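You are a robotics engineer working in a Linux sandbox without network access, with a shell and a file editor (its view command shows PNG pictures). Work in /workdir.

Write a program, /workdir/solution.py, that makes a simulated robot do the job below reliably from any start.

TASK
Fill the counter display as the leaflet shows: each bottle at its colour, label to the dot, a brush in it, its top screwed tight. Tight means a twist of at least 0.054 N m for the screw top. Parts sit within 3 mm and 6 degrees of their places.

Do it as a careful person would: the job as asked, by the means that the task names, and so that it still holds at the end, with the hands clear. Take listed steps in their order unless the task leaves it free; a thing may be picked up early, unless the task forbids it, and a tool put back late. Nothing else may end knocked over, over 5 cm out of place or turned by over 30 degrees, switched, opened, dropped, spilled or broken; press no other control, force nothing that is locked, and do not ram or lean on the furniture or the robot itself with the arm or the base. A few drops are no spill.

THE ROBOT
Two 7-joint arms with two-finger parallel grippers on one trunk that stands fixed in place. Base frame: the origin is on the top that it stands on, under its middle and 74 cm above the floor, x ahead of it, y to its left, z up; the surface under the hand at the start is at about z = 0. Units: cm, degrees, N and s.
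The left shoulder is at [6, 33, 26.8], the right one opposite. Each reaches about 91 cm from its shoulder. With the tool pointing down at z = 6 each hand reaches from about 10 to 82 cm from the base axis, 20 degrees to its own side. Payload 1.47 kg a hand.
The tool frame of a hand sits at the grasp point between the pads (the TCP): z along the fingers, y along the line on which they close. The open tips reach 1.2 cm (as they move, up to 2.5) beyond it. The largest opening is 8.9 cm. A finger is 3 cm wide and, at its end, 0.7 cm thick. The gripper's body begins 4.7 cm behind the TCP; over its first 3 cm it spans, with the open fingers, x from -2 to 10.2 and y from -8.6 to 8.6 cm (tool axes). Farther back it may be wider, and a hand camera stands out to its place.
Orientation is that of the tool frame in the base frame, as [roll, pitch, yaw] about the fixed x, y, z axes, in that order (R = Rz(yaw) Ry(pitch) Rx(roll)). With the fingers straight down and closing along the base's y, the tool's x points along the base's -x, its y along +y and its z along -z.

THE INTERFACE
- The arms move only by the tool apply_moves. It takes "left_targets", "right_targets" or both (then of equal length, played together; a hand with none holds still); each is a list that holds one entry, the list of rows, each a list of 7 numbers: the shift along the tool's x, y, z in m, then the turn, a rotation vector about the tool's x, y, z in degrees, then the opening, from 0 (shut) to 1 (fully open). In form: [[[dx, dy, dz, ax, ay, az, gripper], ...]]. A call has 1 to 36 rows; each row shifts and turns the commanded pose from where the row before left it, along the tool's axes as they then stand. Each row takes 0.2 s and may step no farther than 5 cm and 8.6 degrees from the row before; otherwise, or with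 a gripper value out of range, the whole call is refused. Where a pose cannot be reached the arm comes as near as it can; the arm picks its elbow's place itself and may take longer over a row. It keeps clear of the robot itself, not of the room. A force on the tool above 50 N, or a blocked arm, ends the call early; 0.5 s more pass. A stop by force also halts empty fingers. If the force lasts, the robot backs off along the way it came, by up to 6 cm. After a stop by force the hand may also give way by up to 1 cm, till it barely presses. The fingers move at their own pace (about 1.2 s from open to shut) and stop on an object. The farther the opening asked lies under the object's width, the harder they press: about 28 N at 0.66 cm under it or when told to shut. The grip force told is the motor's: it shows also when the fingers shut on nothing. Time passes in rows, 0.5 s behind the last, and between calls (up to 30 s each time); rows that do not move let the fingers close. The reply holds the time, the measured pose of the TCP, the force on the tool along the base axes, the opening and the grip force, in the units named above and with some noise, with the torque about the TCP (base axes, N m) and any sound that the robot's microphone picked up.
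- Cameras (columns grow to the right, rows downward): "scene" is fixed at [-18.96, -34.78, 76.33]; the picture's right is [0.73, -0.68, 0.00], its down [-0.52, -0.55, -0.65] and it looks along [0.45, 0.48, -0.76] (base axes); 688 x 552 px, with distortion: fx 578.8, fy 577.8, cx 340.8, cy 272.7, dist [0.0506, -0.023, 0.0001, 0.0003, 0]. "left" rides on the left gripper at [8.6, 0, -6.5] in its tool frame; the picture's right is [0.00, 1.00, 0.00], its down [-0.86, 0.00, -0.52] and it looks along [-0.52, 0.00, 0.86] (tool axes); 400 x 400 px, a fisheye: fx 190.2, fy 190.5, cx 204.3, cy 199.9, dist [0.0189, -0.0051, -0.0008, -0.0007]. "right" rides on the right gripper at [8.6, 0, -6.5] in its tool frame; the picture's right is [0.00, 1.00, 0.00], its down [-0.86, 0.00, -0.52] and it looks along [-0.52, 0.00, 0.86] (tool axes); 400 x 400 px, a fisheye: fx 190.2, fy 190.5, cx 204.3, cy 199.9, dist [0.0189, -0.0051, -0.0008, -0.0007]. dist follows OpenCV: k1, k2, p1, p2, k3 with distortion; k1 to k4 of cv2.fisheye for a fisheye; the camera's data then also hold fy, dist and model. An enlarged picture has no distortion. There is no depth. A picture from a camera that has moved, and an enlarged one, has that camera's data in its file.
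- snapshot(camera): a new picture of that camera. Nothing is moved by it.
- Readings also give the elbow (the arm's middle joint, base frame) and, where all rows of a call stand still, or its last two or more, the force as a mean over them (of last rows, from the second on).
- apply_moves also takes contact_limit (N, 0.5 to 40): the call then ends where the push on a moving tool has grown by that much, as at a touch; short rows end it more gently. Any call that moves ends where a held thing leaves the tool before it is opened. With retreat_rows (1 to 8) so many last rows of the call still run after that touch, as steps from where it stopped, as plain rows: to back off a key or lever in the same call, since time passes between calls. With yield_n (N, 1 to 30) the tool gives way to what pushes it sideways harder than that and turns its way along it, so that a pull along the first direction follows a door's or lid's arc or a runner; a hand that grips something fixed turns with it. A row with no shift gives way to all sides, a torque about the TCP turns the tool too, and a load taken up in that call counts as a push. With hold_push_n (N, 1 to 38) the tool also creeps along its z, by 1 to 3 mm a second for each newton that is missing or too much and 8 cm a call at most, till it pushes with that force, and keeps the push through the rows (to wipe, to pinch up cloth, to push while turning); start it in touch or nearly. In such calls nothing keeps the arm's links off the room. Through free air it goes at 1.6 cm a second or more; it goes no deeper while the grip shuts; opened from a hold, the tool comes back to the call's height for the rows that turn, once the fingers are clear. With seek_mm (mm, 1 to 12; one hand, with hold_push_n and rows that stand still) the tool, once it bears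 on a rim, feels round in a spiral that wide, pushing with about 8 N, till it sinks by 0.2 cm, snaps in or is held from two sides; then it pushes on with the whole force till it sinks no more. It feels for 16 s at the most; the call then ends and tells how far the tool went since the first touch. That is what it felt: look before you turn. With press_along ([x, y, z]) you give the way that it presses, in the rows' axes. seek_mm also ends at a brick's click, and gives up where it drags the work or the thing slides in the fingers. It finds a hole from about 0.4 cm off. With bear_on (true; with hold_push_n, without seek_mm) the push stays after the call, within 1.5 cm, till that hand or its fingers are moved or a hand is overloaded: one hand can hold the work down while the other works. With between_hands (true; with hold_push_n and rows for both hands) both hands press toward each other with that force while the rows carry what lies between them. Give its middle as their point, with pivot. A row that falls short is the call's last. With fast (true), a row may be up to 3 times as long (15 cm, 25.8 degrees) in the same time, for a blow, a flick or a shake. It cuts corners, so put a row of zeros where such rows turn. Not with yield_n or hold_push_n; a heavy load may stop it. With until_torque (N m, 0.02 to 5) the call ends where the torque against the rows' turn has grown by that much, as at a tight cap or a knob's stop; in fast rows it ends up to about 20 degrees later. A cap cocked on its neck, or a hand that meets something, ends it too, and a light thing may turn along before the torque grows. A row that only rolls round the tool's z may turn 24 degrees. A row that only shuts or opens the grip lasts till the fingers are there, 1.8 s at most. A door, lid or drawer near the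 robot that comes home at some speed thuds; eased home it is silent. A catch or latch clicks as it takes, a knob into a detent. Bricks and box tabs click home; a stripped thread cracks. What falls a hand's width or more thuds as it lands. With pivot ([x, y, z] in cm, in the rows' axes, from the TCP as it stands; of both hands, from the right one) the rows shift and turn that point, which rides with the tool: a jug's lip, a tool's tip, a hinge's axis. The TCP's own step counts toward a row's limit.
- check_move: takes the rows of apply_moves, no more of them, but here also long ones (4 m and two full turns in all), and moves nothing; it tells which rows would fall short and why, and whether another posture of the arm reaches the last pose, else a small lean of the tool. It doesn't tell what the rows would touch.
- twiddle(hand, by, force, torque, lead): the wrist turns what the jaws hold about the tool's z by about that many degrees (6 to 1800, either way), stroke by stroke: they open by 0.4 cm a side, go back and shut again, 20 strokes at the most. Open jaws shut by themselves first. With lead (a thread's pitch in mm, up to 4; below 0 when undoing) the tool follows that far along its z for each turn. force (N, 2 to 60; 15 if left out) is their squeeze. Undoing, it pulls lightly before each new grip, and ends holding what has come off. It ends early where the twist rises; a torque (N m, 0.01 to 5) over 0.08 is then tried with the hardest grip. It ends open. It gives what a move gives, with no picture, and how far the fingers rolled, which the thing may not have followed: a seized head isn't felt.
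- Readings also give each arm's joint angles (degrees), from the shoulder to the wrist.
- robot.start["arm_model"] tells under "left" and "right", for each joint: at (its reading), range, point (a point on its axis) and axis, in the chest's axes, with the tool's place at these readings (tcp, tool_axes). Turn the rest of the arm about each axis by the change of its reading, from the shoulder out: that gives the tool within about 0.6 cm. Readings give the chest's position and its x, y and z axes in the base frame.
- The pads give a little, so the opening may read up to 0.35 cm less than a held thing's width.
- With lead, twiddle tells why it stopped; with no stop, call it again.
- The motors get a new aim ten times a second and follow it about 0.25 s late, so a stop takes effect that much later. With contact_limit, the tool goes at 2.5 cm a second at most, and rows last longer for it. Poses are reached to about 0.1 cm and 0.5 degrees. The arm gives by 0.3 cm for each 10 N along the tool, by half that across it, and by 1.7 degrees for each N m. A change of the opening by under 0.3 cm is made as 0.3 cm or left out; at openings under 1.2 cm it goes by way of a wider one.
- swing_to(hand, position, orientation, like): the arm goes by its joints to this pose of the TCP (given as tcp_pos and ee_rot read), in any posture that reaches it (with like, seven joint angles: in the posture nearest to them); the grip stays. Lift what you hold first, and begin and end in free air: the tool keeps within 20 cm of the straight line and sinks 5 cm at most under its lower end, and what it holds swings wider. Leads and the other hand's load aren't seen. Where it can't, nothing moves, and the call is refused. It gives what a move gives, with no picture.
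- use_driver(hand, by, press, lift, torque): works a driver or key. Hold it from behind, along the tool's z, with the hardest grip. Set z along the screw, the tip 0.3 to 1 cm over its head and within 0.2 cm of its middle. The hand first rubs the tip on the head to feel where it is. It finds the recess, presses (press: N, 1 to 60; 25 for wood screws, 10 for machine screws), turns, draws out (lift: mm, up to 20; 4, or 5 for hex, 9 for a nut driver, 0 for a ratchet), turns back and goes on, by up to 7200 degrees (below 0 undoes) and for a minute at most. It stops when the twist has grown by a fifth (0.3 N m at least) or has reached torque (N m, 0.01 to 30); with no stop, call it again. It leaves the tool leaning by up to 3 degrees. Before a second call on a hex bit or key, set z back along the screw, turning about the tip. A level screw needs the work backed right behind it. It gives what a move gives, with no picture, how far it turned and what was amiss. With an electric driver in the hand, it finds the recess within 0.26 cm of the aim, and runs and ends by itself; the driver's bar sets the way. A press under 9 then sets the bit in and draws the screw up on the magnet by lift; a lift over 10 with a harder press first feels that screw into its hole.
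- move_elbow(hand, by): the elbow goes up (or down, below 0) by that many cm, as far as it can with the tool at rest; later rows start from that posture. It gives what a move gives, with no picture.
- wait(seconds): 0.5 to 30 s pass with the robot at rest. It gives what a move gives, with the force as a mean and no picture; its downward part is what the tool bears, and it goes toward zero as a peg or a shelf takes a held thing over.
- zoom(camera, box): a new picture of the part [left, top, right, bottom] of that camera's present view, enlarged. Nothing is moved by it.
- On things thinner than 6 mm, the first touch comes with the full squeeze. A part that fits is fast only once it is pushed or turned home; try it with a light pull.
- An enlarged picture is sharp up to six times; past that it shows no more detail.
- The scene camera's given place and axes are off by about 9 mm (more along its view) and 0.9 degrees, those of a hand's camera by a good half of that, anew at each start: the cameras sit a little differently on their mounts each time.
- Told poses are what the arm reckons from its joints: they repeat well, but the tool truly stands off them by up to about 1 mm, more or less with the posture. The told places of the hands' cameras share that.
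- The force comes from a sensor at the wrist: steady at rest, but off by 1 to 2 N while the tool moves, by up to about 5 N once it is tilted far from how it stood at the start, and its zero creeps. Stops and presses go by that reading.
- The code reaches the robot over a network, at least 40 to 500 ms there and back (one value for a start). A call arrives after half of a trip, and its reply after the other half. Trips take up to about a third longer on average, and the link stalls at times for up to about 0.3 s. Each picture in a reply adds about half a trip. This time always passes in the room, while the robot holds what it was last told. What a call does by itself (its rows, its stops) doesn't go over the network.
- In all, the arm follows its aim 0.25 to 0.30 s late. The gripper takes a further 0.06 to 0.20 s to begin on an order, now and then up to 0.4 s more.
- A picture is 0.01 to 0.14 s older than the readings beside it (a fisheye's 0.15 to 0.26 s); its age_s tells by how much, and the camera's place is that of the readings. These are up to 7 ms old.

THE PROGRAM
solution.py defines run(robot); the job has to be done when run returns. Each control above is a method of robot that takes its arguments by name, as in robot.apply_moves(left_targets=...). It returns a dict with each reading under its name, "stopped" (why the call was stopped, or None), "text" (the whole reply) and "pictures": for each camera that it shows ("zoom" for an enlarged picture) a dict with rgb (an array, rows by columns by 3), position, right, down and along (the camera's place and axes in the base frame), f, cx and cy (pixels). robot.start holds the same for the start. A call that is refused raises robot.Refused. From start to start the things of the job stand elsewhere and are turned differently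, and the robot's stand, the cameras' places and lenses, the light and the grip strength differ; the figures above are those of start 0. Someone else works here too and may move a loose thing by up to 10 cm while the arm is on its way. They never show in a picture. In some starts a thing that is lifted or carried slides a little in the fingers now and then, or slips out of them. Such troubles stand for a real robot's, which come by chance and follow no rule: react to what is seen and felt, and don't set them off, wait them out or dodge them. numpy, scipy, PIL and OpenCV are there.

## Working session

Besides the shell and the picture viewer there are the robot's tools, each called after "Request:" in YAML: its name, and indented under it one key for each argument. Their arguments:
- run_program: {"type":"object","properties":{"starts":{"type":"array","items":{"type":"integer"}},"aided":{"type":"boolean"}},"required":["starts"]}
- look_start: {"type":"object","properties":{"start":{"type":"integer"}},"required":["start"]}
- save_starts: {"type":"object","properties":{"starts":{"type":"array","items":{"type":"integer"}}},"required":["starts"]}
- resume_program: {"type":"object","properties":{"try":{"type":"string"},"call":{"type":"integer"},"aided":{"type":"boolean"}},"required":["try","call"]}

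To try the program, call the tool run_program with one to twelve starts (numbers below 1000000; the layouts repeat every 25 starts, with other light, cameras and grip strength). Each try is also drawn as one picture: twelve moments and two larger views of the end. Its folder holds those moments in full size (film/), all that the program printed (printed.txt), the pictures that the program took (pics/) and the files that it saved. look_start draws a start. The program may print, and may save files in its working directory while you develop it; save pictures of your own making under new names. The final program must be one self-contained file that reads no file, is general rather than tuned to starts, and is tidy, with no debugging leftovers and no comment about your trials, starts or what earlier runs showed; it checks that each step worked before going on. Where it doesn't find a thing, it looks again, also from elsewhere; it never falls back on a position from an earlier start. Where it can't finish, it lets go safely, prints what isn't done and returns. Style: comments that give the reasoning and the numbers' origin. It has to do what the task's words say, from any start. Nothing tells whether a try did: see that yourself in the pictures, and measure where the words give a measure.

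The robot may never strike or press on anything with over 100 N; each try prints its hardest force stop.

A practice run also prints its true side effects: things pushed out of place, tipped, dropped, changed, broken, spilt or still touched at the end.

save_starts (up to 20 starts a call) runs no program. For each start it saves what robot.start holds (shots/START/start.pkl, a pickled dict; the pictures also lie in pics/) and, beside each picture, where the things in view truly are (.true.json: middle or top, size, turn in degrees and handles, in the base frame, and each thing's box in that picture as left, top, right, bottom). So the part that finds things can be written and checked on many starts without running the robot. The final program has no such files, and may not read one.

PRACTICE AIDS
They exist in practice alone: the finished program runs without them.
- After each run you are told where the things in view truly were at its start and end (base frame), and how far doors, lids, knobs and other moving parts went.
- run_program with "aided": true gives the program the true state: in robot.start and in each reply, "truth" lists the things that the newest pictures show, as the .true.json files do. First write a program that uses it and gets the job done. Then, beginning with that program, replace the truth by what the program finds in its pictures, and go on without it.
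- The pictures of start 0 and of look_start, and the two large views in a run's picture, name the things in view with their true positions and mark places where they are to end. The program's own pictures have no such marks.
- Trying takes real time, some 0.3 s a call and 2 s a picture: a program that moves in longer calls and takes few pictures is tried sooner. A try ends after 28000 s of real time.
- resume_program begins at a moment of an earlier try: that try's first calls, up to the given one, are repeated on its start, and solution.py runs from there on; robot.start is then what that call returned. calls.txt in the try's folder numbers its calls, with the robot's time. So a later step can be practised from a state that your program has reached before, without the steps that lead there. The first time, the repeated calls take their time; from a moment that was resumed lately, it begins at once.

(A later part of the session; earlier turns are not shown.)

```bash
cd /workdir; cat src/65_map.py src/66_close.py src/70_eyes.py
```

```text
# ======================================================================================
# A map of the table from many whole pictures
# ======================================================================================

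class TableMap:
    """Where something stands: a place that looks bare from a few sides is empty."""

    PITCH = 0.33

    def __init__(self, pictures, xs=(-12, 56), ys=(-95, 95)):
        self.points = grid(np.arange(*xs, self.PITCH), np.arange(*ys, self.PITCH), [0])[:, :, 0]
        # Lying tops show at the lower level, and white bottles best at the upper one.
        self.sharp, self.low = self.level(pictures, 1.0)
        _, self.high = self.level(pictures, 2.4)

    def level(self, pictures, z):
        """The least that any view shows, and the mean of the three tenths that show least."""
        views = np.full((len(pictures) + 1,) + self.points.shape[:2], np.nan, np.float32)
        for view, picture in zip(views, pictures):
            v = picture.camera.local(self.points + UP * z)
            seen = (v[..., 2] > 0.52 * norm(v)) & (norm(v) < 62)
            view[seen] = picture.read(picture.apart, picture.pixels(v[seen]))
        count = np.maximum(np.isfinite(views).sum(axis=0) * 3 // 10, 1)
        sums = np.cumsum(np.sort(np.nan_to_num(views, nan=1.0), axis=0), axis=0)
        return sums[0], np.take_along_axis(sums, count[None] - 1, axis=0)[0] / count

    def explained(self, things, margin):
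        """The cells that belong to the robot or to one of these things."""
        solids = Solids(FIXTURES + [box for thing in things for box in thing.boxes()])
        return np.array([np.minimum(solids.distance(row + UP), solids.distance(row + 3 * UP))
                         for row in self.points]) < margin

    def find_block(self, kind, things, near=None, reach=None):
        """The pose of the rack or of the card's rest, by its footprint; or None."""
        half = vec(*SHAPES[kind][0][1][:2]) / 2
        # Less one, so that the space beyond the map counts as filled.
        unexplained = np.minimum(1.5 * self.sharp, 1) * ~self.explained(things, 0.6) - 1
        kernel = patch((0, 0), half[0] + 3.5, self.PITCH, 0)

        def scores(yaw):
            local = kernel @ rot("z", yaw)
            rim = within(local, 0, half + 1.7) & ~within(local, 0, half + 0.3)
            return correlate(unexplained, contrast(within(local, 0, half), rim))

        score, pose = best_place(self.points, scores, range(-180, 0, 2), near, reach)
        dbg("block", kind, score, pose.p, pose.yaw)  # DBG
        return pose if score > 0.62 else None

    def spots(self, things):
        """Scores and places of small things that aren't among these, the likeliest first."""
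        there = np.maximum(self.low, self.high) * ~self.explained(things, 0.7)
        radius = norm(patch((0, 0), 3.4, self.PITCH, 0))
        score = correlate(there - 1, contrast(radius < 0.95, (radius > 2.4) & (radius < 3.4)))
        # The table's edges and the furniture are no small things.
        disc = np.uint8(radius < 3.4)
        broad = cv2.morphologyEx(np.uint8(there > 0.5), cv2.MORPH_OPEN, disc, borderValue=1)
        score *= 1 - 0.7 * cv2.dilate(broad, np.ones((9, 9)))
        peaks = (score == ndimage.maximum_filter(score, 9)) & (score > 0.12)
        return sorted(zip(score[peaks], self.points[peaks]), key=lambda spot: -spot[0])


# ======================================================================================
# Small things in enlarged pictures: what they are, where, and which way round
# ======================================================================================

def cylinder(radius, bottom, top):
    return np.vstack([circle(radius, bottom), circle(radius, top)])


# The convex part of each thing that stands out (of a bottle, the polish in its glass),
# and the faint parts that tell its ends apart.
CORES = {"bottle": box_corners((2.44, 2.44, 3.06)) + (0, 0, 1.83),
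         "top": cylinder(TOP_WIDTH / 2, 0, TOP_LENGTH),
         "brush": cylinder(HEAD_WIDTH / 2, BRUSH_LENGTH - 1, BRUSH_LENGTH),
         "card": box_corners((CARD_LENGTH, CARD_THICKNESS, 9.8)) + (0, 0, 6.1)}
STEMS = {"bottle": cylinder(0.65, 3.7, BOTTLE_HEIGHT), "brush": cylinder(0.17, 0, 4.2)}

# How a thing can rest with its core over the origin, and the yaws that look different.
LYING = {"bottle": Pose((-1.83, 0, BOTTLE_WIDTH / 2), rot("y", 90)),
         "top": Pose((-TOP_LENGTH / 2, 0, TOP_WIDTH / 2), rot("y", 90)),
         "brush": Pose((-4.7, 0, 0.15), rot("y", 84))}
STANCES = [("bottle", Pose(), range(0, 90, 10)), ("top", Pose(), [0]),
           ("bottle", LYING["bottle"], range(0, 360, 10)), ("top", LYING["top"], range(0, 180, 10)),
           ("brush", LYING["brush"], range(0, 360, 6))]


def plain_part(thing):
    """The core's points that can be relied on: a bottle's glass sides mirror the table."""
    points = CORES[thing.kind]
    if thing.kind == "bottle":
        return points[np.argsort(thing.pose.at(points)[:, 2])[4:]]
    return points


def match_shape(views, thing, turns, reach):
    """The score and pose, near a thing's own, at which its silhouettes fit the views best."""
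    pitch, half = 0.1, 60
    middle = thing.pose.at(plain_part(thing).mean(axis=0))
    points = patch(middle, reach + 6, pitch, middle[2])
    shown = [np.where(picture.inside(picture.project(points)), picture.sample(image, points), 0.3)
             for picture, image in views]
    stem = [STEMS[thing.kind]] if thing.kind in STEMS and thing.base is None else []
    stance = thing.pose.shifted(-middle * (1, 1, 0))

    def shadow(parts, pose, eye):
        mask = np.zeros((2 * half + 1,) * 2, np.float32)
        for part in parts:
            rays = pose.at(part) - eye
            on_plane = eye + rays * (middle[2] - eye[2]) / rays[:, 2:]
            cells = (on_plane - middle)[:, 1::-1] / pitch + half
            cv2.fillConvexPoly(mask, cv2.convexHull(np.int32(cells * 8)), 1, shift=3)
        return mask

    def scores(yaw):
        pose, total = upright(middle * (1, 1, 0), yaw) @ stance, 0.0
        for (picture, _), image in zip(views, shown):
            plain = shadow([plain_part(thing)] + stem, pose, picture.camera.p)
            whole = shadow([CORES[thing.kind]] + stem, pose, picture.camera.p)
            rim = cv2.dilate(whole, np.ones((3, 3)), iterations=4) - whole
            total = total + correlate(image, contrast(plain + whole, rim)) / len(views)
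        return total

    score, place = best_place(points, scores, turns, middle, reach)
    return score, place @ stance


def locate(pictures, thing, turns=(-10, 0, 10), reach=1.0):
    """A small thing's pose near its supposed one, and how well that fits, from 0 to 1."""
    views = [(picture, picture.tinted) for picture in pictures]
    if thing.base is not None:      # a brush's head, against the wood of the rack
        wood = thing.pose.at(circle(1.6, RACK_TOP - thing.pose.p[2]))
        views = [(p, p.unlike(np.median(p.sample(p.tint, wood), axis=0))) for p in pictures]
    is_round = thing.kind != "bottle" and abs(thing.pose.R[2, 2]) > 0.9
    score, pose = match_shape(views, thing, [0] if is_round else turns, reach)
    pose, fitting, growth = fit_outline(views, plain_part(thing), pose, 2 if is_round else 3,
                                        far_only=thing.kind == "bottle")
    return (score + fitting * (abs(growth) < 0.12)) / 2, pose


def locate_card(picture, card):
    pale = np.minimum(picture.tinted, np.exp(picture.logs.min(axis=2) - picture.table[1]))
    pose, fitting, _ = fit_outline([(picture, pale)], CORES["card"], card.pose,
                                   reaches=(1.0, 0.6, 0.3, 0.2, 0.12))
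    return fitting, pose


def recognise(pictures, near, reach):
    """How well the likeliest small thing about here fits, and that thing."""
    found = []
    for kind, stance, yaws in STANCES:
        score, pose = locate(pictures, Thing(kind, stance.shifted(near * (1, 1, 0))), yaws, reach)
        found.append((score, Thing(kind, pose)))
    dbg("recognise", near, np.array([score for score, _ in found]))  # DBG
    return max(found, key=lambda pair: pair[0])


def inked(picture, face):
    """How much fine dark print a face bears: 1 or more on a label, under 0.4 on glass."""
    steps = np.linspace(-0.78, 0.78, 48)
    bright = picture.sample(picture.logs, face.at(grid(steps, steps, [0])[:, :, 0])).mean(axis=2)
    lines = cv2.morphologyEx(cv2.blur(bright, (1, 5)), cv2.MORPH_BLACKHAT, np.ones((1, 17)))
    return float(lines.mean()) / 0.06


def hollow(picture, face):
    """How much darker a bore is than its rim: 1 or more at a top's open end."""
    bore, rim = (picture.sample(picture.logs, face.at(circle(radius, 0))).mean(axis=1)
                 for radius in (0.45, 0.78))
    return float(np.median(rim - bore)) / 0.12


# The turns that leave a thing's shape as it is, the face (z outward) that tells them apart,
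# and the measure of what marks that face.
MARKS = {"bottle": ([upright((0, 0, 0), 90 * k) for k in range(4)],
                    Pose((0, -BOTTLE_WIDTH / 2, 2.15), rot("x", 90)), inked),
         "top": ([Pose(), Pose((0, 0, TOP_LENGTH), rot("y", 180))],
                 Pose((0, 0, 0), rot("x", 180)), hollow)}


def faces(thing):
    turns, face, _ = MARKS[thing.kind]
    return [thing.pose @ turned @ face for turned in turns]


def read_marks(picture, thing):
    """Note what a picture shows of a thing's faces. Tells if that turned the thing's frame."""
    if thing.kind not in MARKS:
        return False
    turns, _, measure = MARKS[thing.kind]
    for k, face in enumerate(faces(thing)):
        if unit(picture.camera.p - face.p) @ face.R[:, 2] > 0.33:
            thing.marks[k] = np.fmax(thing.marks[k], measure(picture, face))
    best = int(np.nan_to_num(thing.marks, nan=0.5).argmax())
    thing.pose, thing.marks = thing.pose @ turns[best], np.roll(thing.marks, -best)
    return best != 0


def colour_at(picture, points):
    """A colour as its way from grey, at most 1 long and free of the picture's own cast."""
    tint = np.median(picture.sample(picture.tint, points), axis=0) - picture.table[0] + TABLE_TINT
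    away = (tint - GREY_TINT) * (1.15, 1.0)
    return away / (norm(away) + 0.3)


def polish_colour(picture, bottle):
    upper = bottle.pose.at(plain_part(bottle))
    return colour_at(picture, upper.mean(axis=0) + circle(0.98, 0))


# ======================================================================================
# Looking: where to hold a camera, and what its pictures add to the room
# ======================================================================================

SIGHT_LINES = [UP] + [level(yaw) * np.cos(np.radians(rise)) + UP * np.sin(np.radians(rise))
                      for rise in (72, 55, 40) for yaw in range(0, 360, 20)]
GOOD_FIT = 0.69     # things fit by 0.75 or more, a riser's leg by 0.65 at most


def from_above(line):
    return np.degrees(np.arccos(min(line[2], 1.0))) / 12


class Eyes:
    def __init__(self, room, mover):
        self.room, self.mover = room, mover
        self.survey = []    # whole pictures of the table as it stands now
        self.dot_colours = [[] for _ in DOTS]

    def take_up(self, options, target, skip=(), sight=True):
        """Bring a hand to the best of (cost, (hand, pose)) that sees the target."""
        obstacles = {hand: self.mover.obstacles(hand, target) for hand in self.room.hands}
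        screens = {hand: self.mover.obstacles(hand, target, skip) for hand in self.room.hands}

        def solve(option):
            hand, pose = option
            if pose.p[2] - 2.5 < TRAVEL_FLOOR + 1:
                return None
            for cost, posture, _ in obstacles[hand].postures([pose], self.mover.balls(hand), 2):
                if not sight or screens[hand].sees(posture, pose.at(hand.mount.place), target):
                    return cost, (hand, posture, pose)
            return None

        options = [(cost + self.mover.cost_of(option[0]), option) for cost, option in options]
        for hand, posture, pose in itertools.islice(ranked(options, solve, 1500), 3):
            try:
                self.mover.go(hand, posture, pose, target)
                hand.move(pose, rest=0)
                return hand
            except Trouble as trouble:
                dbg("view failed", trouble)  # DBG
                continue
        return None

    def look_from(self, cameras, target, skip=(), hands=None, sight=True):
        """Hold a camera at the best of (cost, place), with the target clear of the fingers."""
        options = []
        costs, places = vec(*[cost for cost, _ in cameras]), vec(*[p for _, p in cameras])
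        for hand in hands or self.room.hands:
            if norm((target - hand.arm.shoulder)[:2]) > 85:
                continue
            for yaw, tilt in itertools.product(range(0, 360, 30), (10, -15, 35)):
                R = tool_down(yaw, tilt)
                right, down, along = ((target - places) @ R @ CAMERA_AXES).T
                sideways, upward = np.degrees(np.arctan2([right, -down], along))
                # The fingertips come into view 7 degrees under the picture's middle, and
                # the fisheye grows blurred toward its edge.
                cost = costs + (abs(tilt - 10) + np.hypot(sideways, upward)) / 80
                options += [(cost[i], (hand, Pose(places[i] - R @ hand.mount.place, R)))
                            for i in np.flatnonzero((np.abs(sideways) < 30) & (upward > 4)
                                                    & (upward < 38))]
        return self.take_up(options, target, skip, sight)

    def close_up(self, target, radius, cost_of_line, skip=()):
        """An enlarged picture, along the best line of sight that a camera can take up."""
        cameras = [(cost_of_line(line) + more, target + (15 + radius + 8 * more) * line)
                   for line in SIGHT_LINES for more in (0, 1) if cost_of_line(line) < 5]
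        hand = cameras and self.look_from(cameras, target, skip)
        return hand.zoom(target, radius) if hand else None

    def overview(self, x, y, height=38.0, hands=None):
        """Add a whole picture from about this place, looking down."""
        cameras = [(norm(vec(*shift)) / 6, vec(x, y, height) + shift)
                   for shift in itertools.product((0, 6), (-6, 0, 6), (0, 6))]
        hand = self.look_from(cameras, vec(x, y, 0), hands=hands, sight=False)
        return hand and self.add(hand.snapshot())

    def add(self, picture):
        self.survey.append(picture)
        # The walls can't stand nearer than the table reaches.
        points = grid(np.arange(5, 45, 2), np.arange(-120, 121), [0])[:, :, 0]
        seen = points[0, picture.sample(picture.bare, points).mean(axis=0) > 0.25, 1]
        self.room.sides = [min([self.room.sides[0], *seen + 1]),
                           max([self.room.sides[1], *seen - 1])]
        return picture

    def find_display(self):
        for x, y in ((30, 0), (30, 25), (30, -25), (15, 15), (15, -15), (40, 0)):
            picture = self.overview(x, y)
            pose = picture and search_display(picture, vec(22, y, 0), 32, range(0, 360, 4))
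            if pose is not None:
                return pose
        raise Trouble("the display is not to be seen")

    def learn_camera(self, hand, display):
        """Fit a camera's mount to the dots.

        Turning the hand shows where the camera sits beside the tool's axis, two heights
        show how far back, and going along the row shows how it is turned.
        """
        sightings = []
        for along, height, turned in ((-4, 15, -135), (4, 15, -45), (-4, 15, 45), (4, 15, 135),
                                      (-17, 28, 120), (17, 28, 60), (0, 28, -60)):
            middle = display.at((along, 1.5, 0))
            outward = heading(display.p - hand.arm.shoulder)
            options = [(distance / 2 + abs(more) / 10,
                        (hand, Pose(middle + distance * level(outward + way) + UP * height,
                                    tool_down(outward + turned + more))))
                       for distance in (0, 4, 8, 12) for way in (0, -60, 60, 180)
                       for more in (0, -20, 20) if distance or not way]
            if self.take_up(options, display.at((0, 0, DISPLAY_TOP)), sight=False) is None:
                continue
            whole = self.add(hand.snapshot())
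            rough = search_display(whole, display.p, 2.5, display.yaw + np.arange(-8, 9, 4))
            picture = hand.zoom(display.at((0, 0, DISPLAY_TOP)), 15)
            if rough is None or picture is None:
                continue
            for k, dot in measure_dots(picture, rough, 1.5).items():
                sightings.append((picture, k, picture.project(dot)))
                self.dot_colours[k].append(colour_at(picture, dot + circle(0.4, 0)))
        if (len({picture for picture, _, _ in sightings}) < 4
                or len({k for _, k, _ in sightings}) < len(DOTS)):
            raise Trouble(f"the {hand.side} camera saw too few dots")
        display, miss = calibrate(hand.mount, sightings, display)
        dbg("mount", hand.side, hand.mount.place, hand.mount.twist, display.p, display.yaw, len(sightings), round(miss, 3))  # DBG
        if miss > 0.06:
            raise Trouble(f"the {hand.side} camera's views of the dots don't agree")
        return display

    def examine(self, spot):
        """The small thing at a spot of the map, or None."""
        pictures = [self.close_up(spot + UP * 1.7, 5, from_above)]
        if pictures[0] is None:
            return None
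        score, thing = recognise(pictures, spot, 2.0)
        first = unit(pictures[0].camera.p - spot)
        if score > 0.45 and (score < 0.75 or first[2] < 0.85):
            second = self.close_up(spot + UP * 1.7, 5,
                                   lambda line: from_above(line) / 2 + 4 * (line @ first > 0.9))
            pictures += [second] if second else []
            score, thing = recognise(pictures, spot, 2.0)
        if score < GOOD_FIT:
            return None
        if thing.kind == "bottle":
            thing.colour = polish_colour(pictures[0], thing)
        for picture in pictures:
            read_marks(picture, thing)
        return thing

    def confirm(self, picture, thing):
        """Measure a thing again where it is supposed to be."""
        if picture is None:
            raise Missing(thing, thing.middle)
        if thing.kind == "card":
            score, pose = locate_card(picture, thing)
        elif thing.base is not None:
            score, pose = locate([picture], thing)
        else:
            score, pose = locate([picture], thing, [0], 0.2)
        dbg("confirm", thing.kind, score, pose.p - thing.pose.p, pose.gap(thing.pose)[1], unit(picture.camera.p - thing.middle)[2])  # DBG
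        if score < 0.55:
            raise Missing(thing, thing.middle)
        # Seen from lower down, a bottle's neck hides the edge that tells how far off it is.
        if thing.kind != "bottle" or unit(picture.camera.p - thing.middle)[2] > 0.85:
            thing.pose = pose

    def orient(self, thing):
        """Look at a thing from the sides until its label or its open end is known."""
        for _ in range(3):
            if thing.is_oriented:
                return
            normals = vec(*[face.R[:, 2] for face in faces(thing)])[np.isnan(thing.marks)]

            def cost_of_line(line):
                facing = normals @ line
                return 5.5 - 3.5 * np.sum(np.minimum(facing[facing > 0.42], 0.6))

            picture = self.close_up(thing.middle, 4.5, cost_of_line, [thing])
            if picture is None:
                return
            self.confirm(picture, copy.copy(thing))
            read_marks(picture, thing)
            dbg("marks", thing.kind, thing.marks)  # DBG

    def measure_display(self, hand, near):
        """Set the display's pose from the dots that a hand sees about a place in it."""
        display = self.room.all("display")[0]
        picture = hand.zoom(display.pose.at((near[0], 0.5, DISPLAY_TOP)), 9)
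        dots = measure_dots(picture, display.pose, 0.8) if picture else {}
        if len(dots) < 2:
            picture = hand.zoom(display.pose.at((0.6 * near[0], 0, DISPLAY_TOP)), 15)
            dots.update(measure_dots(picture, display.pose, 0.8) if picture else {})
        # A display that was moved by a whole pitch shows other colours at the same places.
        wrong = [k for k, dot in dots.items() if picture.inside(picture.project(dot), 10) and norm(
            colour_at(picture, dot + circle(0.4, 0)) - np.median(self.dot_colours[k], axis=0)) > 0.4]
        if not dots or wrong:
            raise Missing(display, display.middle)
        pose = display_from_dots(dots, display.pose)
        dbg("dots", list(dots), pose.local(display.pose.at(near)) - near, wrap(pose.yaw - display.pose.yaw))  # DBG
        self.room.shift(display, pose)
```

```bash
cd /workdir; cat src/20_picture.py src/25_fitting.py src/60_display.py
```

```text
# ======================================================================================
# Pictures
# ======================================================================================

# A hand camera's told place and axes (right, down, along) in the tool frame.
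CAMERA_PLACE = vec(8.6, 0.0, -6.5)
CAMERA_AXES = rot("y", -31.13) @ rot("z", 90.0)

# The tints (see Picture.tint) of the green table and of grey under the room's light.
TABLE_TINT, GREY_TINT = vec(0.21, 0.06), vec(0.03, 0.15)


class Mount:
    """How a camera really sits on its hand: its place, and its turn from the told axes."""

    def __init__(self):
        self.place, self.twist = CAMERA_PLACE.copy(), np.zeros(3)


class Picture:
    """A hand camera's picture, whole (a fisheye) or enlarged (a pinhole)."""

    def __init__(self, data, tool, mount):
        self.rgb, self.tool, self.mount = data["rgb"], tool, mount
        self.focal = vec(data["f"], data.get("fy", data["f"]))
        self.middle = vec(data["cx"], data["cy"])
        self.fisheye = data["dist"] if data.get("model") == "fisheye" else None
        u, _, vt = np.linalg.svd(vec(data["right"], data["down"], data["along"]).T)
        self.told_axes = u @ vt

    @property
    def camera(self):
        """The camera's pose. The told axes have more digits than the tool's reading."""
        tool_axes = self.told_axes @ CAMERA_AXES.T
        return Pose(self.tool.p + tool_axes @ self.mount.place,
                    self.told_axes @ turn(self.mount.twist))

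    def pixels(self, v):
        """The pixels at which directions in the camera's frame appear."""
        if self.fisheye is None:
            return v[..., :2] / np.maximum(v[..., 2:], 1e-3) * self.focal + self.middle
        side = np.hypot(v[..., 0], v[..., 1]) + 1e-9
        angle = np.minimum(np.arctan2(side, v[..., 2]), 1.6)
        bent = angle * np.polyval([*self.fisheye[::-1], 1.0], angle * angle)
        return v[..., :2] * (bent / side)[..., None] * self.focal + self.middle

    def project(self, points):
        return self.pixels(self.camera.local(points))

    def inside(self, pixels, border=1):
        size = vec(*self.rgb.shape[1::-1])
        return np.all((pixels >= border) & (pixels <= size - 1 - border), axis=-1)

    def read(self, image, pixels):
        """Interpolated values of an image of this picture's size; zero outside it."""
        flat = pixels.reshape(-1, 2).astype(np.float32)
        padded = np.resize(flat, (len(flat) // 1024 + 1, 1024, 2))   # remap takes no long rows
        values = cv2.remap(image, padded, None, cv2.INTER_LINEAR)
        values = values.reshape((-1,) + image.shape[2:])[:len(flat)]
        return values.reshape(pixels.shape[:-1] + image.shape[2:])

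    def sample(self, image, points):
        return self.read(image, self.project(points))

    @cached_property
    def logs(self):
        """Logarithms of the colours: their differences don't change with the light."""
        return np.log(cv2.GaussianBlur(self.rgb.astype(np.float32), (0, 0), 0.8) + 10)

    @cached_property
    def tint(self):
        """Per pixel, how green and how warm it is."""
        red, green, blue = cv2.split(self.logs)
        return np.dstack([green - (red + blue) / 2, red - blue])

    @cached_property
    def table(self):
        """The table's tint and brightness here; each picture has a colour cast of its own."""
        tint, bright = self.tint[::3, ::3], self.logs[::3, ::3, 1]
        like = (norm((tint - TABLE_TINT) / (0.1, 0.4)) < 1) & (bright > 3.8)
        if like.mean() < 0.02:
            return TABLE_TINT, float(np.median(bright))
        return np.median(tint[like], axis=0), float(np.median(bright[like]))

    def unlike(self, tint):
        """0 on a ground of this tint, in light or shade, and 1 on other colours or grey."""
        off = norm((self.tint - tint) / (0.2, 0.5))
        return np.clip((off - 0.2) / 0.6, 0, 1).astype(np.float32)

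    @cached_property
    def tinted(self):
        return self.unlike(self.table[0])

    @cached_property
    def apart(self):
        """As tinted, for whole pictures: a small green thing shows mainly by being dark."""
        bright, weight = self.logs[..., 1], self.bare + 1e-3
        around = cv2.GaussianBlur(bright * weight, (0, 0), 8) / cv2.GaussianBlur(weight, (0, 0), 8)
        return np.maximum(self.tinted, np.clip((np.abs(around - bright) - 0.15) / 0.35, 0, 1))

    @cached_property
    def bare(self):
        """1 where the table's tint is seen for certain; dark pixels have no sure tint."""
        bare = (self.tinted < 0.4) & (self.logs[..., 1] > 3.5)
        return cv2.morphologyEx(np.uint8(bare), cv2.MORPH_OPEN, np.ones((3, 3))).astype(np.float32)

    @cached_property
    def white(self):
        """The weakest colour, as a share of the brightest white in the picture."""
        weakest = cv2.GaussianBlur(self.rgb.min(axis=2).astype(np.float32), (0, 0), 0.7)
        return weakest / max(np.percentile(weakest, 99.5), 1.0)


# ======================================================================================
# Fitting shapes to pictures: first a coarse search, then their outlines
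# ======================================================================================

def circle(radius, z, count=24):
    a = np.linspace(0, 2 * np.pi, count, endpoint=False)
    return np.c_[radius * np.cos(a), radius * np.sin(a), np.full(count, z)]


def patch(middle, half, pitch, z):
    """A level square of points about a middle."""
    steps = pitch * np.arange(-round(half / pitch), round(half / pitch) + 1)
    return grid(middle[0] + steps, middle[1] + steps, [z])[:, :, 0]


def correlate(values, weights):
    return cv2.filter2D(values.astype(np.float32), -1, weights.astype(np.float32),
                        borderType=cv2.BORDER_CONSTANT)


def contrast(inside, outside):
    """Weights that give the mean of one region less the mean of another."""
    return inside / inside.sum() - outside / outside.sum()


def within(local, middle, half):
    return np.all(np.abs(local[..., :2] - middle) <= half, axis=-1)


def best_place(points, scores, yaws, near=None, reach=None):
    """The best score and its pose, from scores(yaw) on a patch of points."""
    barred = 0.0 if near is None else 1e6 * (norm(points[..., :2] - near[:2]) > reach)
    best = (-np.inf, None)
    for yaw in yaws:
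        score = scores(yaw) - barred
        i = np.unravel_index(score.argmax(), score.shape)
        if score[i] > best[0]:
            best = (float(score[i]), upright(points[i] * (1, 1, 0), yaw))
    return best


def outline(picture, points, count=64):
    """Points spread along the outline of a convex shape, and its normals in the picture."""
    pixels = picture.project(points)
    ring = cv2.convexHull(pixels.astype(np.float32), returnPoints=False)[:, 0]
    sides = np.roll(pixels[ring], -1, axis=0) - pixels[ring]
    ends = np.cumsum(norm(sides))
    places = (np.arange(count) + 0.5) / count * ends[-1]
    i = np.searchsorted(ends, places)
    share = ((ends[i] - places) / norm(sides[i]))[:, None]
    return (share * points[ring[i]] + (1 - share) * points[np.roll(ring, -1)[i]],
            unit(sides[i, ::-1] * (1, -1)))


def slide_on_table(pose, change, about):
    """Shift a pose along x and y and, with a third number, turn it about the vertical."""
    turned = rot("z", np.degrees(change[2]) if len(change) > 2 else 0.0)
    return Pose(about + turned @ (pose.p - about) + (change[0], change[1], 0), turned @ pose.R)


def fit_outline(views, points, pose, freedoms=3, reaches=(0.4, 0.25, 0.15, 0.1), far_only=False):
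    """Move a convex shape until its outline lies where each view's image falls off.

    views are pairs of a picture and an image of it that is high on the shape. Blur makes a
    shape look larger or smaller all round, so each view's outline may also grow. far_only
    leaves out the edges of an upper face under which the thing's side is seen.
    Gives the pose, the share of the outline that fits, and the growth.
    """
    for reach in reaches:
        about = pose.at(points.mean(axis=0))
        offsets = np.linspace(-reach, reach, 41)
        slopes, misses, strengths = [], [], []
        for index, (picture, image) in enumerate(views):
            edge, normals = outline(picture, pose.at(points))
            scale = picture.focal[0] / picture.camera.local(about)[2]    # pixels to the cm
            pixels = picture.project(edge)
            probes = pixels[:, None] + normals[:, None] * (offsets * scale)[:, None]
            apron = normals[:, None] * max(1.5, 0.04 * scale)
            fall = picture.read(image, probes - apron) - picture.read(image, probes + apron)
            seen = picture.inside(probes, 3).all(axis=1)
            if far_only:
                downward = picture.project(edge - UP) - pixels
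                seen &= np.sum(downward * normals, axis=1) < 0.15 * scale
            fall *= 1 - 0.3 * (offsets / reach) ** 2
            peak = np.maximum(fall - 0.7 * fall.max(axis=1, keepdims=True), 0) + 1e-9
            peak[np.abs(offsets - offsets[fall.argmax(axis=1), None]) > 0.08] = 0
            misses.append((peak @ offsets / peak.sum(axis=1))[seen])
            strengths.append(fall.max(axis=1)[seen])
            nudged = [slide_on_table(pose, change, about).at(pose.local(edge))
                      for change in 0.01 * np.eye(freedoms)]
            slope = [np.sum((picture.project(p) - pixels) * normals, axis=1) / (0.01 * scale)
                     for p in nudged]
            growth = np.tile(np.arange(len(views)) == index, (len(edge), 1))
            slopes.append(np.c_[np.transpose(slope), growth][seen])
        slopes, misses, strengths = map(np.concatenate, (slopes, misses, strengths))
        sharp = strengths > 0.12
        if sharp.sum() < 12:
            return pose, 0.0, 0.0
        weights = sharp * np.minimum(strengths, 0.4) / 0.4
        damping = np.diag([0.05] * freedoms + [3.0] * len(views))
        left = misses * 0
        for _ in range(5):
            robust = weights / (1 + (left / (0.2 * reach)) ** 2)
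            change = np.linalg.solve(slopes.T * robust @ slopes + damping,
                                     slopes.T @ (robust * misses))
            left = misses - slopes @ change
        pose = slide_on_table(pose, change[:freedoms], about)
    fitting = np.sum(sharp & (np.abs(left) < 0.6 * reach))
    expected = max(len(sharp), (24 if far_only else 40) * len(views))
    return pose, fitting / expected, float(change[freedoms:].mean())


# ======================================================================================
# Finding the display, and learning from its dots how the cameras sit
# ======================================================================================

def search_display(picture, near, reach, yaws):
    """The display's rough pose: a dark slab with a row of bright dots along one side."""
    points = patch(near, reach + 20, 0.3, DISPLAY_TOP)
    bright = np.minimum(np.exp(picture.logs.max(axis=2) - picture.table[1]), 1.0)
    pixels = picture.project(points)
    bright = np.where(picture.inside(pixels), picture.read(bright, pixels), 0.5)
    bare = picture.read(picture.bare, pixels)
    kernel = patch((0, 0), 20, 0.3, 0)

    def scores(yaw):
        local = kernel @ rot("z", yaw)
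        slab = within(local, (0, 3.3), (15.7, 4.7))
        round_it = within(local, (0, 3.3), (18, 7)) & ~within(local, (0, 3.3), (16.5, 5.5))
        to_dot = np.hypot(local[..., 0] % 5 - 2.5, local[..., 1])
        between = slab & (np.abs(local[..., 1]) < 1.4) & (to_dot > 1.3)
        dots = slab & (to_dot < DOT_RADIUS) & (np.abs(local[..., 0]) < 15)
        # Bare table inside the slab counts heavily: the dots alone also fit a pitch further on.
        return (correlate(bright, contrast(dots, between))
                + correlate(bare, 0.5 * round_it / round_it.sum() - 1.5 * slab / slab.sum()))

    score, pose = best_place(points, scores, yaws, near, reach)
    return pose if score > 0.5 else None


def measure_dots(picture, display, reach):
    """The middles of the dots that are wholly in view, by their white rings."""
    radius = norm(patch((0, 0), 1.25, 0.05, 0))
    weights = contrast((radius > 0.7) & (radius < DOT_RADIUS), (radius > 1.0) & (radius < 1.25))
    found = {}
    for k, guess in enumerate(display.at(DOTS)):
        if not picture.inside(picture.project(guess), 5):
            continue
        points = patch(guess, reach + 1.3, 0.05, DISPLAY_TOP)
        score = correlate(picture.sample(picture.white, points), weights)
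        _, rough = best_place(points, lambda _: score, [0], guess, reach)
        dot, fitting, growth = fit_outline([(picture, picture.white)],
                                           circle(DOT_RADIUS, DISPLAY_TOP, 48), rough, 2,
                                           (0.25, 0.12, 0.06))
        if fitting > 0.85 and abs(growth) < 0.1:
            found[k] = dot.raised(DISPLAY_TOP).p
    return found


def display_from_dots(dots, display):
    """The pose that puts the dots where they were seen; few dots change the yaw little."""
    model, seen = DOTS[list(dots)], np.array(list(dots.values()))
    along = (model - model.mean(axis=0))[:, 0] @ (seen - seen.mean(axis=0))
    yaw = heading(along + 30 * display.R[:, 0])
    return upright((seen - model @ rot("z", yaw).T).mean(axis=0) * (1, 1, 0), yaw)


def calibrate(mount, sightings, display):
    """Set the camera's mount so that the dots stand still from view to view.

    sightings are a picture, a dot's number and the pixel at which that dot is seen. Gives
    the display's pose and the miss that is left, in cm.
    """
    def misses(x):
        mount.place, mount.twist = CAMERA_PLACE + x[:3], x[3:6]
        dots = upright((x[6], x[7], 0), x[8]).at(DOTS)
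        out = [(picture.project(dots[k]) - pixel) / picture.focal
               * picture.camera.local(dots[k])[2] for picture, k, pixel in sightings]
        return np.concatenate(out + [0.01 * x[:6]])    # the told mount is a weak hint

    fit = least_squares(misses, [0] * 6 + [*display.p[:2], display.yaw], loss="soft_l1",
                        f_scale=0.05, x_scale=1.0, diff_step=None)
    left = np.sqrt(np.mean(misses(fit.x)[:-6] ** 2))
    return upright((fit.x[6], fit.x[7], 0), fit.x[8]), float(left)
```

```bash
cd /workdir; cat dev/wrap.py dev/env.py dev/build.py dev/ed.py dev/tr.sh dev/pics.py dev/u5.py; ls runs | tail -30; ls runs/$(ls runs | tail -1)
```

```text
# ---- development wrapper ----
import pickle as _pk, time as _tm, sys as _sys, traceback as _tb
np.set_printoptions(precision=2,suppress=True,linewidth=250)
_S={'log':[],'t':0,'f':None,'truth':None,'link':None}
def dbg(*a):
    if _S['f'] is None: _S['f']=open('trace.txt','w')
    print('%.0f'%_S['t'],*[round(float(x),2) if isinstance(x,(float,np.floating)) else x for x in a],file=_S['f'],flush=True)
_call=Link.call
def _logged(self,control,**a):
    _S['link']=self
    try: r=_call(self,control,**a)
    except Trouble as e:
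        h=a.get('hand'); dbg('REFUSED',control,e,h and np.array(a.get('like',[])),h and self.readings[h+'_joint angles'],h and self.readings[('left' if h=='right' else 'right')+'_joint angles']); raise
    _S['t']=self.readings['time']; _S['n']=_S.get('n',0)+1
    if r.get('truth') is not None: _S['truth']=r['truth']
    odd=[l for l in r['text'].split('\n') if not l.startswith(('left_','right_','chest','time','left joints','right joints')) and 'changed by as much' not in l]
    odd=[l[:200] for l in odd]
    if odd and control not in('snapshot','zoom'): dbg('  TEXT',control,odd)
    if control in('snapshot','zoom'): _S['data']={k:v for k,v in list(r['pictures'].values())[0].items() if k!='rgb'}
    return r
Link.call=_logged
def _wrap_pic(name):
    f=getattr(Hand,name)
    def g(self,*a):
        p=f(self,*a)
        if p is not None:
            p.n=len(_S['log']); fr=_sys._getframe(1)
            _S['log'].append(dict(tag=fr.f_code.co_name,up=fr.f_back.f_code.co_name,side=self.side,data=_S['data'],tool=(p.tool.p,p.tool.R),truth=_S['truth'],t=_S['t'],args=a,q=self.posture,oq=np.array(self.link.readings[('left' if self.side=='right' else 'right')+'_joint angles']),w=self.opening,load=self.load and (self.load.kind,self.hold.p,self.hold.R),call=_S['n']))
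            _S.setdefault('mounts',{})[self.side]=self.mount
        return p
    setattr(Hand,name,g)
_wrap_pic('snapshot'); _wrap_pic('zoom')
def _finish(main):
    def run(robot):
        t0=_tm.time(); _S['start']={k:v for k,v in robot.start.items() if k!='pictures'}
        try: main(robot)
        except Exception: dbg(_tb.format_exc()); print(_tb.format_exc()[-600:])
        _pk.dump(dict(log=_S['log'],start=_S['start'],mounts={s:(m.place,m.twist) for s,m in _S.get('mounts',{}).items()}),open('log.pkl','wb')); dbg('END real',_tm.time()-t0,'cpu',_tm.process_time())
    return run
if 'run' in globals(): run=_finish(run)
def _state(job):
    def P(p): return p and (p.p,p.R)
    T=job.room.things
    return dict(things=[dict(kind=t.kind,pose=P(t.pose),base=T.index(t.base) if t.base in T else None,home=t.home,marks=t.marks,colour=t.colour) for t in T],
      hands=[dict(side=h.side,load=T.index(h.load) if h.load in T else None,hold=P(h.hold),asked=h.asked,failed=list(h.failed_postures),mount=(h.mount.place,h.mount.twist)) for h in job.room.hands],
      readings={k:v for k,v in job.link.readings.items() if k not in('pictures','truth')},sides=job.room.sides,field=job.room.furniture and job.room.furniture.field.astype(np.float16),working=job.mover.working and job.mover.working.side,dots=job.eyes.dot_colours)
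def dump(job,name):
    _S['k']=_S.get('k',0)+1
    if _S['k']<12: _pk.dump(_state(job),open('state_%s_%d.pkl'%(name,_S['t']),'wb'))
def truth_of(kind,near):
    N={'bottle':'square bottle','brush':'bottle brush insert','top':'screw top','card':'header card','display':'counter display'}
    T=[t for t in _S['truth'] or [] if t['name']==N[kind]]
    t=min(T,key=lambda t:norm(vec(*t['centre'])-near),default=None)
    return t and (vec(*t['centre'])-near,t['yaw'],t['tilt'])
import sys,glob,pickle,time
sys.path.insert(0,'/workdir/dev')
import build
from mont import mont
exec(compile(build.source(),'sol','exec'))
def dbg(*a,**k): pass
np.set_printoptions(precision=2,suppress=True,linewidth=200)
def rpose(r,h): return Pose(r[h+'_tcp_pos'],Rotation.from_euler('xyz',r[h+'_ee_rot'],degrees=True).as_matrix())
def rundirs(n): return sorted(glob.glob(f'/workdir/runs/{n:03d}_*'),key=lambda d:int(d.split('start')[-1]))
class Run:
    def __init__(s,d):
        s.d=d; s.n=int(d.split('start')[-1]); P=pickle.load(open(d+'/log.pkl','rb')); s.log=P['log']; s.start=P['start']; s.mounts={}
        for h,(p,t) in P['mounts'].items(): m=s.mounts[h]=Mount(); m.place,m.twist=p,t
        s.files=sorted([f for f in glob.glob(d+'/pics/*.png') if '/000_' not in f],key=lambda f:int(f.split('/')[-1].split('_')[0]))[-len(s.log):]
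    def pic(s,i):
        e=s.log[i]; p=Picture(dict(e['data'],rgb=cv2.imread(s.files[i])[:,:,::-1].copy()),Pose(*e['tool']),s.mounts[e['side']]); p.e=e; p.n=i; return p
    def truth(s):
        out=[]
        for e in s.log:
            for t in e['truth'] or []:
                if not any(o['name']==t['name'] and norm(vec(*o['centre'])-t['centre'])<.8 for o in out): out.append(t)
        return out
def runs(*ns): return [Run(d) for n in ns for d in rundirs(n)]
def dump(*a): pass
def truth_of(*a): pass
def load_state(run,name):
    d=run.d if hasattr(run,'d') else run; S=pickle.load(open(sorted(glob.glob(f'{d}/state_{name}*.pkl'))[0],'rb')); st=pickle.load(open(d+'/log.pkl','rb'))['start']
    class R: start=dict(st,**S['readings'],pictures={'left':None,'right':None}); Refused=KeyError
    job=Job(R); room=job.room
    for t in S['things']:
        th=Thing(t['kind'],Pose(*t['pose'])); th.home,th.marks,th.colour=t['home'],t['marks'],t['colour']; room.things.append(th)
    for t,th in zip(S['things'],room.things): th.base=None if t['base'] is None else room.things[t['base']]
    for h,H in zip(S['hands'],room.hands):
        H.load=None if h['load'] is None else room.things[h['load']]; H.hold=h['hold'] and Pose(*h['hold']); H.asked=h['asked']; H.failed_postures=h['failed']; H.mount.place,H.mount.twist=h['mount']
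        if H.side==S['working']: job.mover.working=H
    room.sides=S['sides']; job.eyes.dot_colours=S['dots']
    if S['field'] is not None: room.furniture=Furniture.__new__(Furniture); room.furniture.corner=vec(FURNITURE_FROM - 12, -110, 0.5); room.furniture.field=S['field'].astype(float)
    return job
import sys,glob,re
def source(dbg=True):
    s=''.join(open(f).read() for f in sorted(glob.glob('/workdir/src/*.py')))
    if not dbg: s=''.join(l for l in s.splitlines(True) if '# DBG' not in l)
    return s.rstrip()+'\n'
if __name__=='__main__':
    if sys.argv[1]=='final': s=source(False)
    else: s=source()+'\n'+open('/workdir/dev/wrap.py').read()+''.join(open('/workdir/dev/'+f).read() for f in sys.argv[2:])
    open('/workdir/solution.py','w').write(s); compile(s,'solution.py','exec'); print(len(s.splitlines()),'lines')
def sub(f,a,b):
    f='/workdir/src/'+f; s=open(f).read(); assert s.count(a)==1,(f,a,s.count(a)); open(f,'w').write(s.replace(a,b))
def cut(f,a,b,new):
    """replace from the start of a up to (not including) b"""
    f='/workdir/src/'+f; s=open(f).read(); assert s.count(a)==1,(f,a,s.count(a)); i=s.index(a); j=s.index(b,i+1) if b else len(s); open(f,'w').write(s[:i]+new+s[j:])
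#!/bin/bash
# tr.sh RUN START [from_time] [to_time] [exclude regex]
f=$(ls -d /workdir/runs/$(printf %03d $1)_start$2)/trace.txt
awk -v a=${3:-0} -v b=${4:-999999} '($1+0>=a && $1+0<=b) || $1!~/^[0-9]/' $f | grep -v "every row is in reach\|${5:-recognise}" | sed 's/  */ /g; s/\[ /[/g; s/\. / /g; s/\.\]/]/g; s/ \]/]/g' | awk '{k=$2 $3 $4 $5 $6} k!=p && k!=pp && k!=ppp {print} {ppp=pp; pp=p; p=k}' | cut -c1-${W:-150}
from env import *
# pics.py RUN START t0 t1 [filter tag] [cols] [size]
r=Run(f'/workdir/runs/{int(sys.argv[1]):03d}_start{sys.argv[2]}'); tag=sys.argv[5] if len(sys.argv)>5 else ''
I=[i for i,e in enumerate(r.log) if float(sys.argv[3])<=e['t']<=float(sys.argv[4]) and (not tag or e['tag'] in tag.split(',') or e['up'] in tag.split(','))]
mont([r.files[i] for i in I][:30],'/workdir/view/a.png',int(sys.argv[6]) if len(sys.argv)>6 else 5,int(sys.argv[7]) if len(sys.argv)>7 else 280,['%d %d %s'%(i,r.log[i]['t'],r.log[i]['tag'] if r.log[i]['tag']!='close_up' else r.log[i]['up']) for i in I])
from env import *
for d,nm in (('022_start14','trouble_805'),('022_start0','seen'),('022_start9','seen'),('022_start3','seen')):
    job=load_state('/workdir/runs/'+d,nm); room=job.room
    for th in room.all('top')+(room.all('bottle') if nm=='seen' else []):
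        for flip in ([0,1] if th.kind=='top' and not th.is_upright else [0]):
            if flip: th.pose=th.pose@MARKS['top'][0][1]
            t0=time.time(); pl=Planner(room,job.mover,th); plan=pl.take(pl.homes(seat_of(th.kind,2)),True) if th.is_upright else None; home=bool(plan)
            plan=plan or pl.take(pl.free_places(),False)
            print(d[-2:],th.kind,th.middle.round(),int(th.is_upright),home,plan and (round(plan[0],1),plan[1].side,int(np.degrees(np.arccos(-plan[3].R[2,2]*.99999))),plan[2].round().tolist()),'%.1fs'%(time.time()-t0))
014_start13
015_start13
016_start13
017_start0
017_start21
017_start5
018_start0
018_start13
018_start20
018_start24
018_start5
018_start6
019_start13
019_start17
019_start20
019_start21
019_start24
019_start3
019_start5
019_start9
020_start0
020_start14
020_start3
020_start9
021_start0
021_start3
022_start0
022_start14
022_start3
022_start9
calls.txt
film
film.png
log.pkl
pics
printed.txt
solution.py
state_seen_252.pkl
state_trouble_1066.pkl
state_trouble_1129.pkl
state_trouble_1133.pkl
state_trouble_301.pkl
state_trouble_367.pkl
state_trouble_535.pkl
state_trouble_661.pkl
state_trouble_670.pkl
state_trouble_679.pkl
state_trouble_900.pkl
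trace.txt
```

View /workdir/runs/022_start9/film.png

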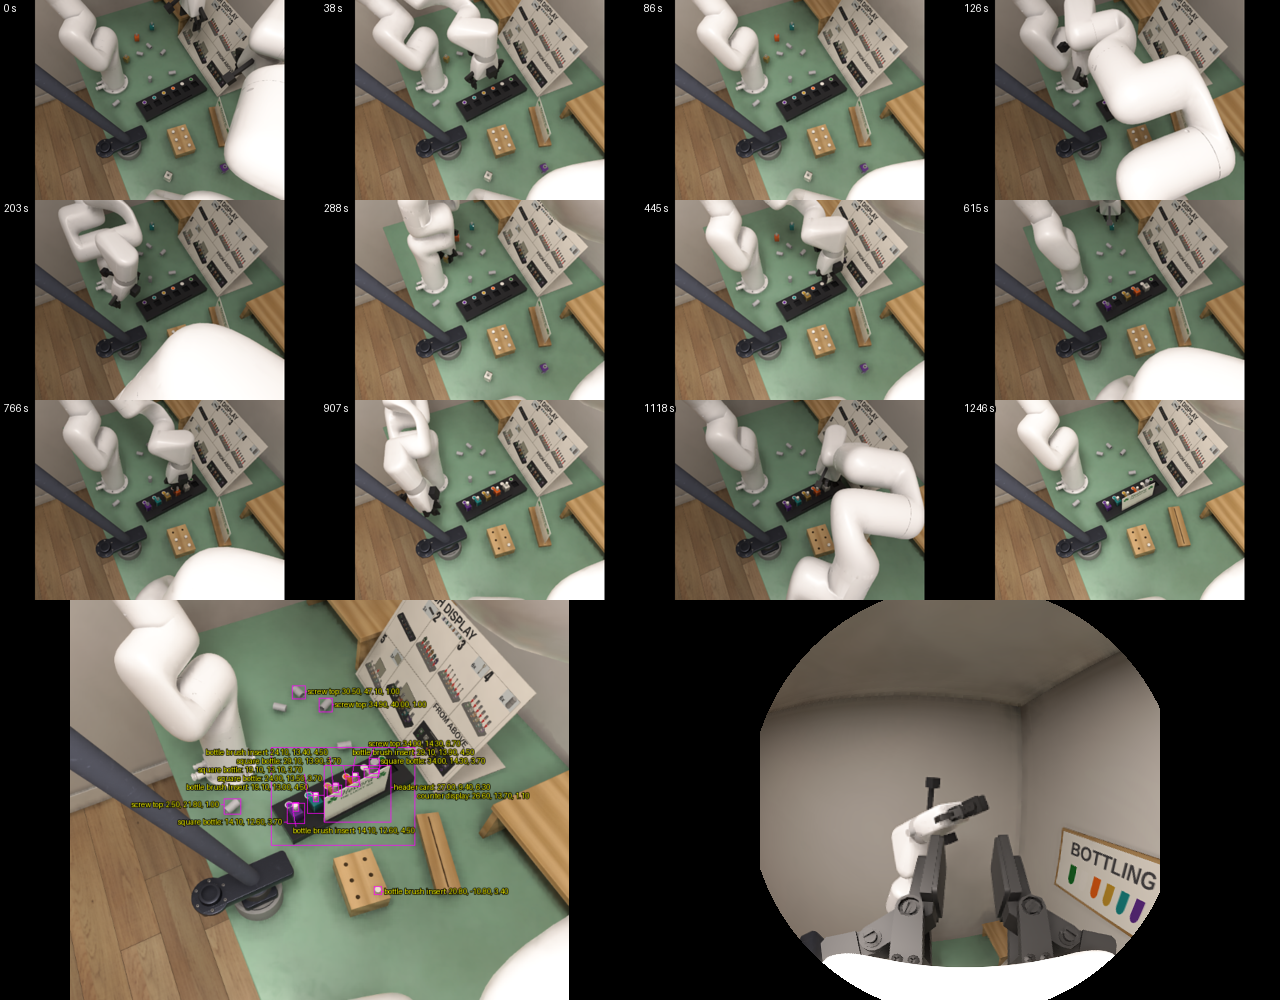

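```bash
cd /workdir; dev/tr.sh 22 9 1000 | grep -v "confirm\|gripped" | tail -60; cat runs/022_start9/printed.txt | tail -30 | cut -c1-250
```

```text
1029 creep 342.91 0.01
1031 creep 347.91 0.01
1033 creep 352.91 0.0
1035 creep 357.91 0.01
1037 creep 362.91 0.01
1039 creep 367.91 0.01
1041 creep 372.91 0.01
1043 creep 377.91 0.0
1045 creep 382.91 0.01
1047 creep 387.91 0.0
1049 creep 392.91 0.01
1051 creep 397.91 0.02
1053 creep 402.91 0.01
1055 creep 407.91 -0.0
1057 creep 412.91 0.01
1059 creep 417.91 0.01
1061 creep 422.91 0.01
1063 creep 427.91 0.01
1064 creep 432.91 -0.0
1067 creep 437.91 0.01
1067 TROUBLE the top doesn't get tight
1067 INSERT 1.57 [59 19 -0 104 0 57 -80]
1072 dots [0, 1, 2, 3] [-0 -0 0] 0.01
1078 feel top 0.0 0.0 0.75 [0.01 0.04 -0.75] [0.3 0.3 0.1]
1081 feel top -0.12 0.0 0.74 [-0.02 0 -0.74] [0.4 0.2 0.1]
1085 feel top 0.12 0.0 0.8 [0.03 -0.02 -0.8] [0.1 0.3 0.2]
1088 feel top 0.0 -0.12 0.72 [-0.05 0.12 -0.72] [0.2 0.6 -0.8]
1092 feel top 0.0 0.12 0.79 [0 -0 -0.79] [0 0.5 0.4]
1096 feel top -0.24 0.0 0.78 [-0.01 0.01 -0.78] [0.3 -0.1 0.3]
1099 feel top 0.24 0.0 0.81 [-0 0.06 -0.81] [0.1 0.4 0.3]
1103 feel top -0.12 -0.12 -0.18 [-0.04 0.07 0.18] [0.7 0.5 0.6]
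1108 TEXT apply_moves ['stopped in row 13 (right hand): the torque grew by the amount asked; the commanded pose is now the measured one']
1108 stroke 270 265.66 stopped in row 13 (right hand): the torque grew by the amount asked; the commanded pose is now the measured one -0.0 [0.4 0.7 0
1118 creep 270.66 0.04
1120 creep 275.66 0.05
1122 creep 280.66 0.09
1130 marks top [2.51 nan]
1130 TROUBLE no hand can take the top
1134 marks top [nan -1.39]
1147 marks top [nan -1.09]
1150 marks top [nan -0.05]
1160 TAKE card 0 [37.64 -7.78 6.1] left 1.31 lean 0.03 [52 11 -0 111 0 58 -57]
1176 INSERT 0.66 [48 -30 0 147 0 63 -127]
1181 dots [1, 2, 3, 4] [-0.04 -0.03 0] -0.02
1190 corner 0.0 -0.33 [-0.2 1.7 -0.3] [-0.22 -0.07 0]
1192 wall [-0.3 1.7 -0.1] [-0.26 -0.06 -0.01]
1194 level stopped in row 8 (left hand): the force on the tool changed by as much as was asked; the commanded pose now lies on the row's line, as far 
1198 wall [0.1 1.9 -0.5] [-0.13 -0.11 -0.02]
1201 level stopped in row 12 (left hand): the force on the tool changed by as much as was asked; the commanded pose now lies on the row's line, as far
1205 wall [4 2.9 1.6] [-0.07 -0.49 0.01]
1208 level stopped in row 8 (left hand): the force on the tool changed by as much as was asked; the commanded pose now lies on the row's line, as far 
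1210 TROUBLE the card doesn't go down into the slot
1210 INSERT 0.54 [48 -30 0 147 0 63 -127]
1213 dots [1, 2, 3, 4] [-0.02 -0 0] -0.01
1221 corner 0.0 0.26 [-0.6 1.6 0.4] [-0.24 -0.1 0]
1226 corner -0.07 -0.35 [-0.8 1.3 0.2] [-0.2 -0.14 -0.01]
1228 wall [-0.7 1.7 0.1] [-0.17 -0.13 0]
1232 level None [-0.7 1.4 -0.4] [-0.22 -0.13 0] [0.3 -0 -0.11]
1235 card down 0.21 [-1.3 2.1 1.2] [-0.22 -0.18 0.02]
1246 END real 689.16 cpu 80.41
{'bottle': 5, 'brush': 5, 'top': 1, 'card': 1}
```

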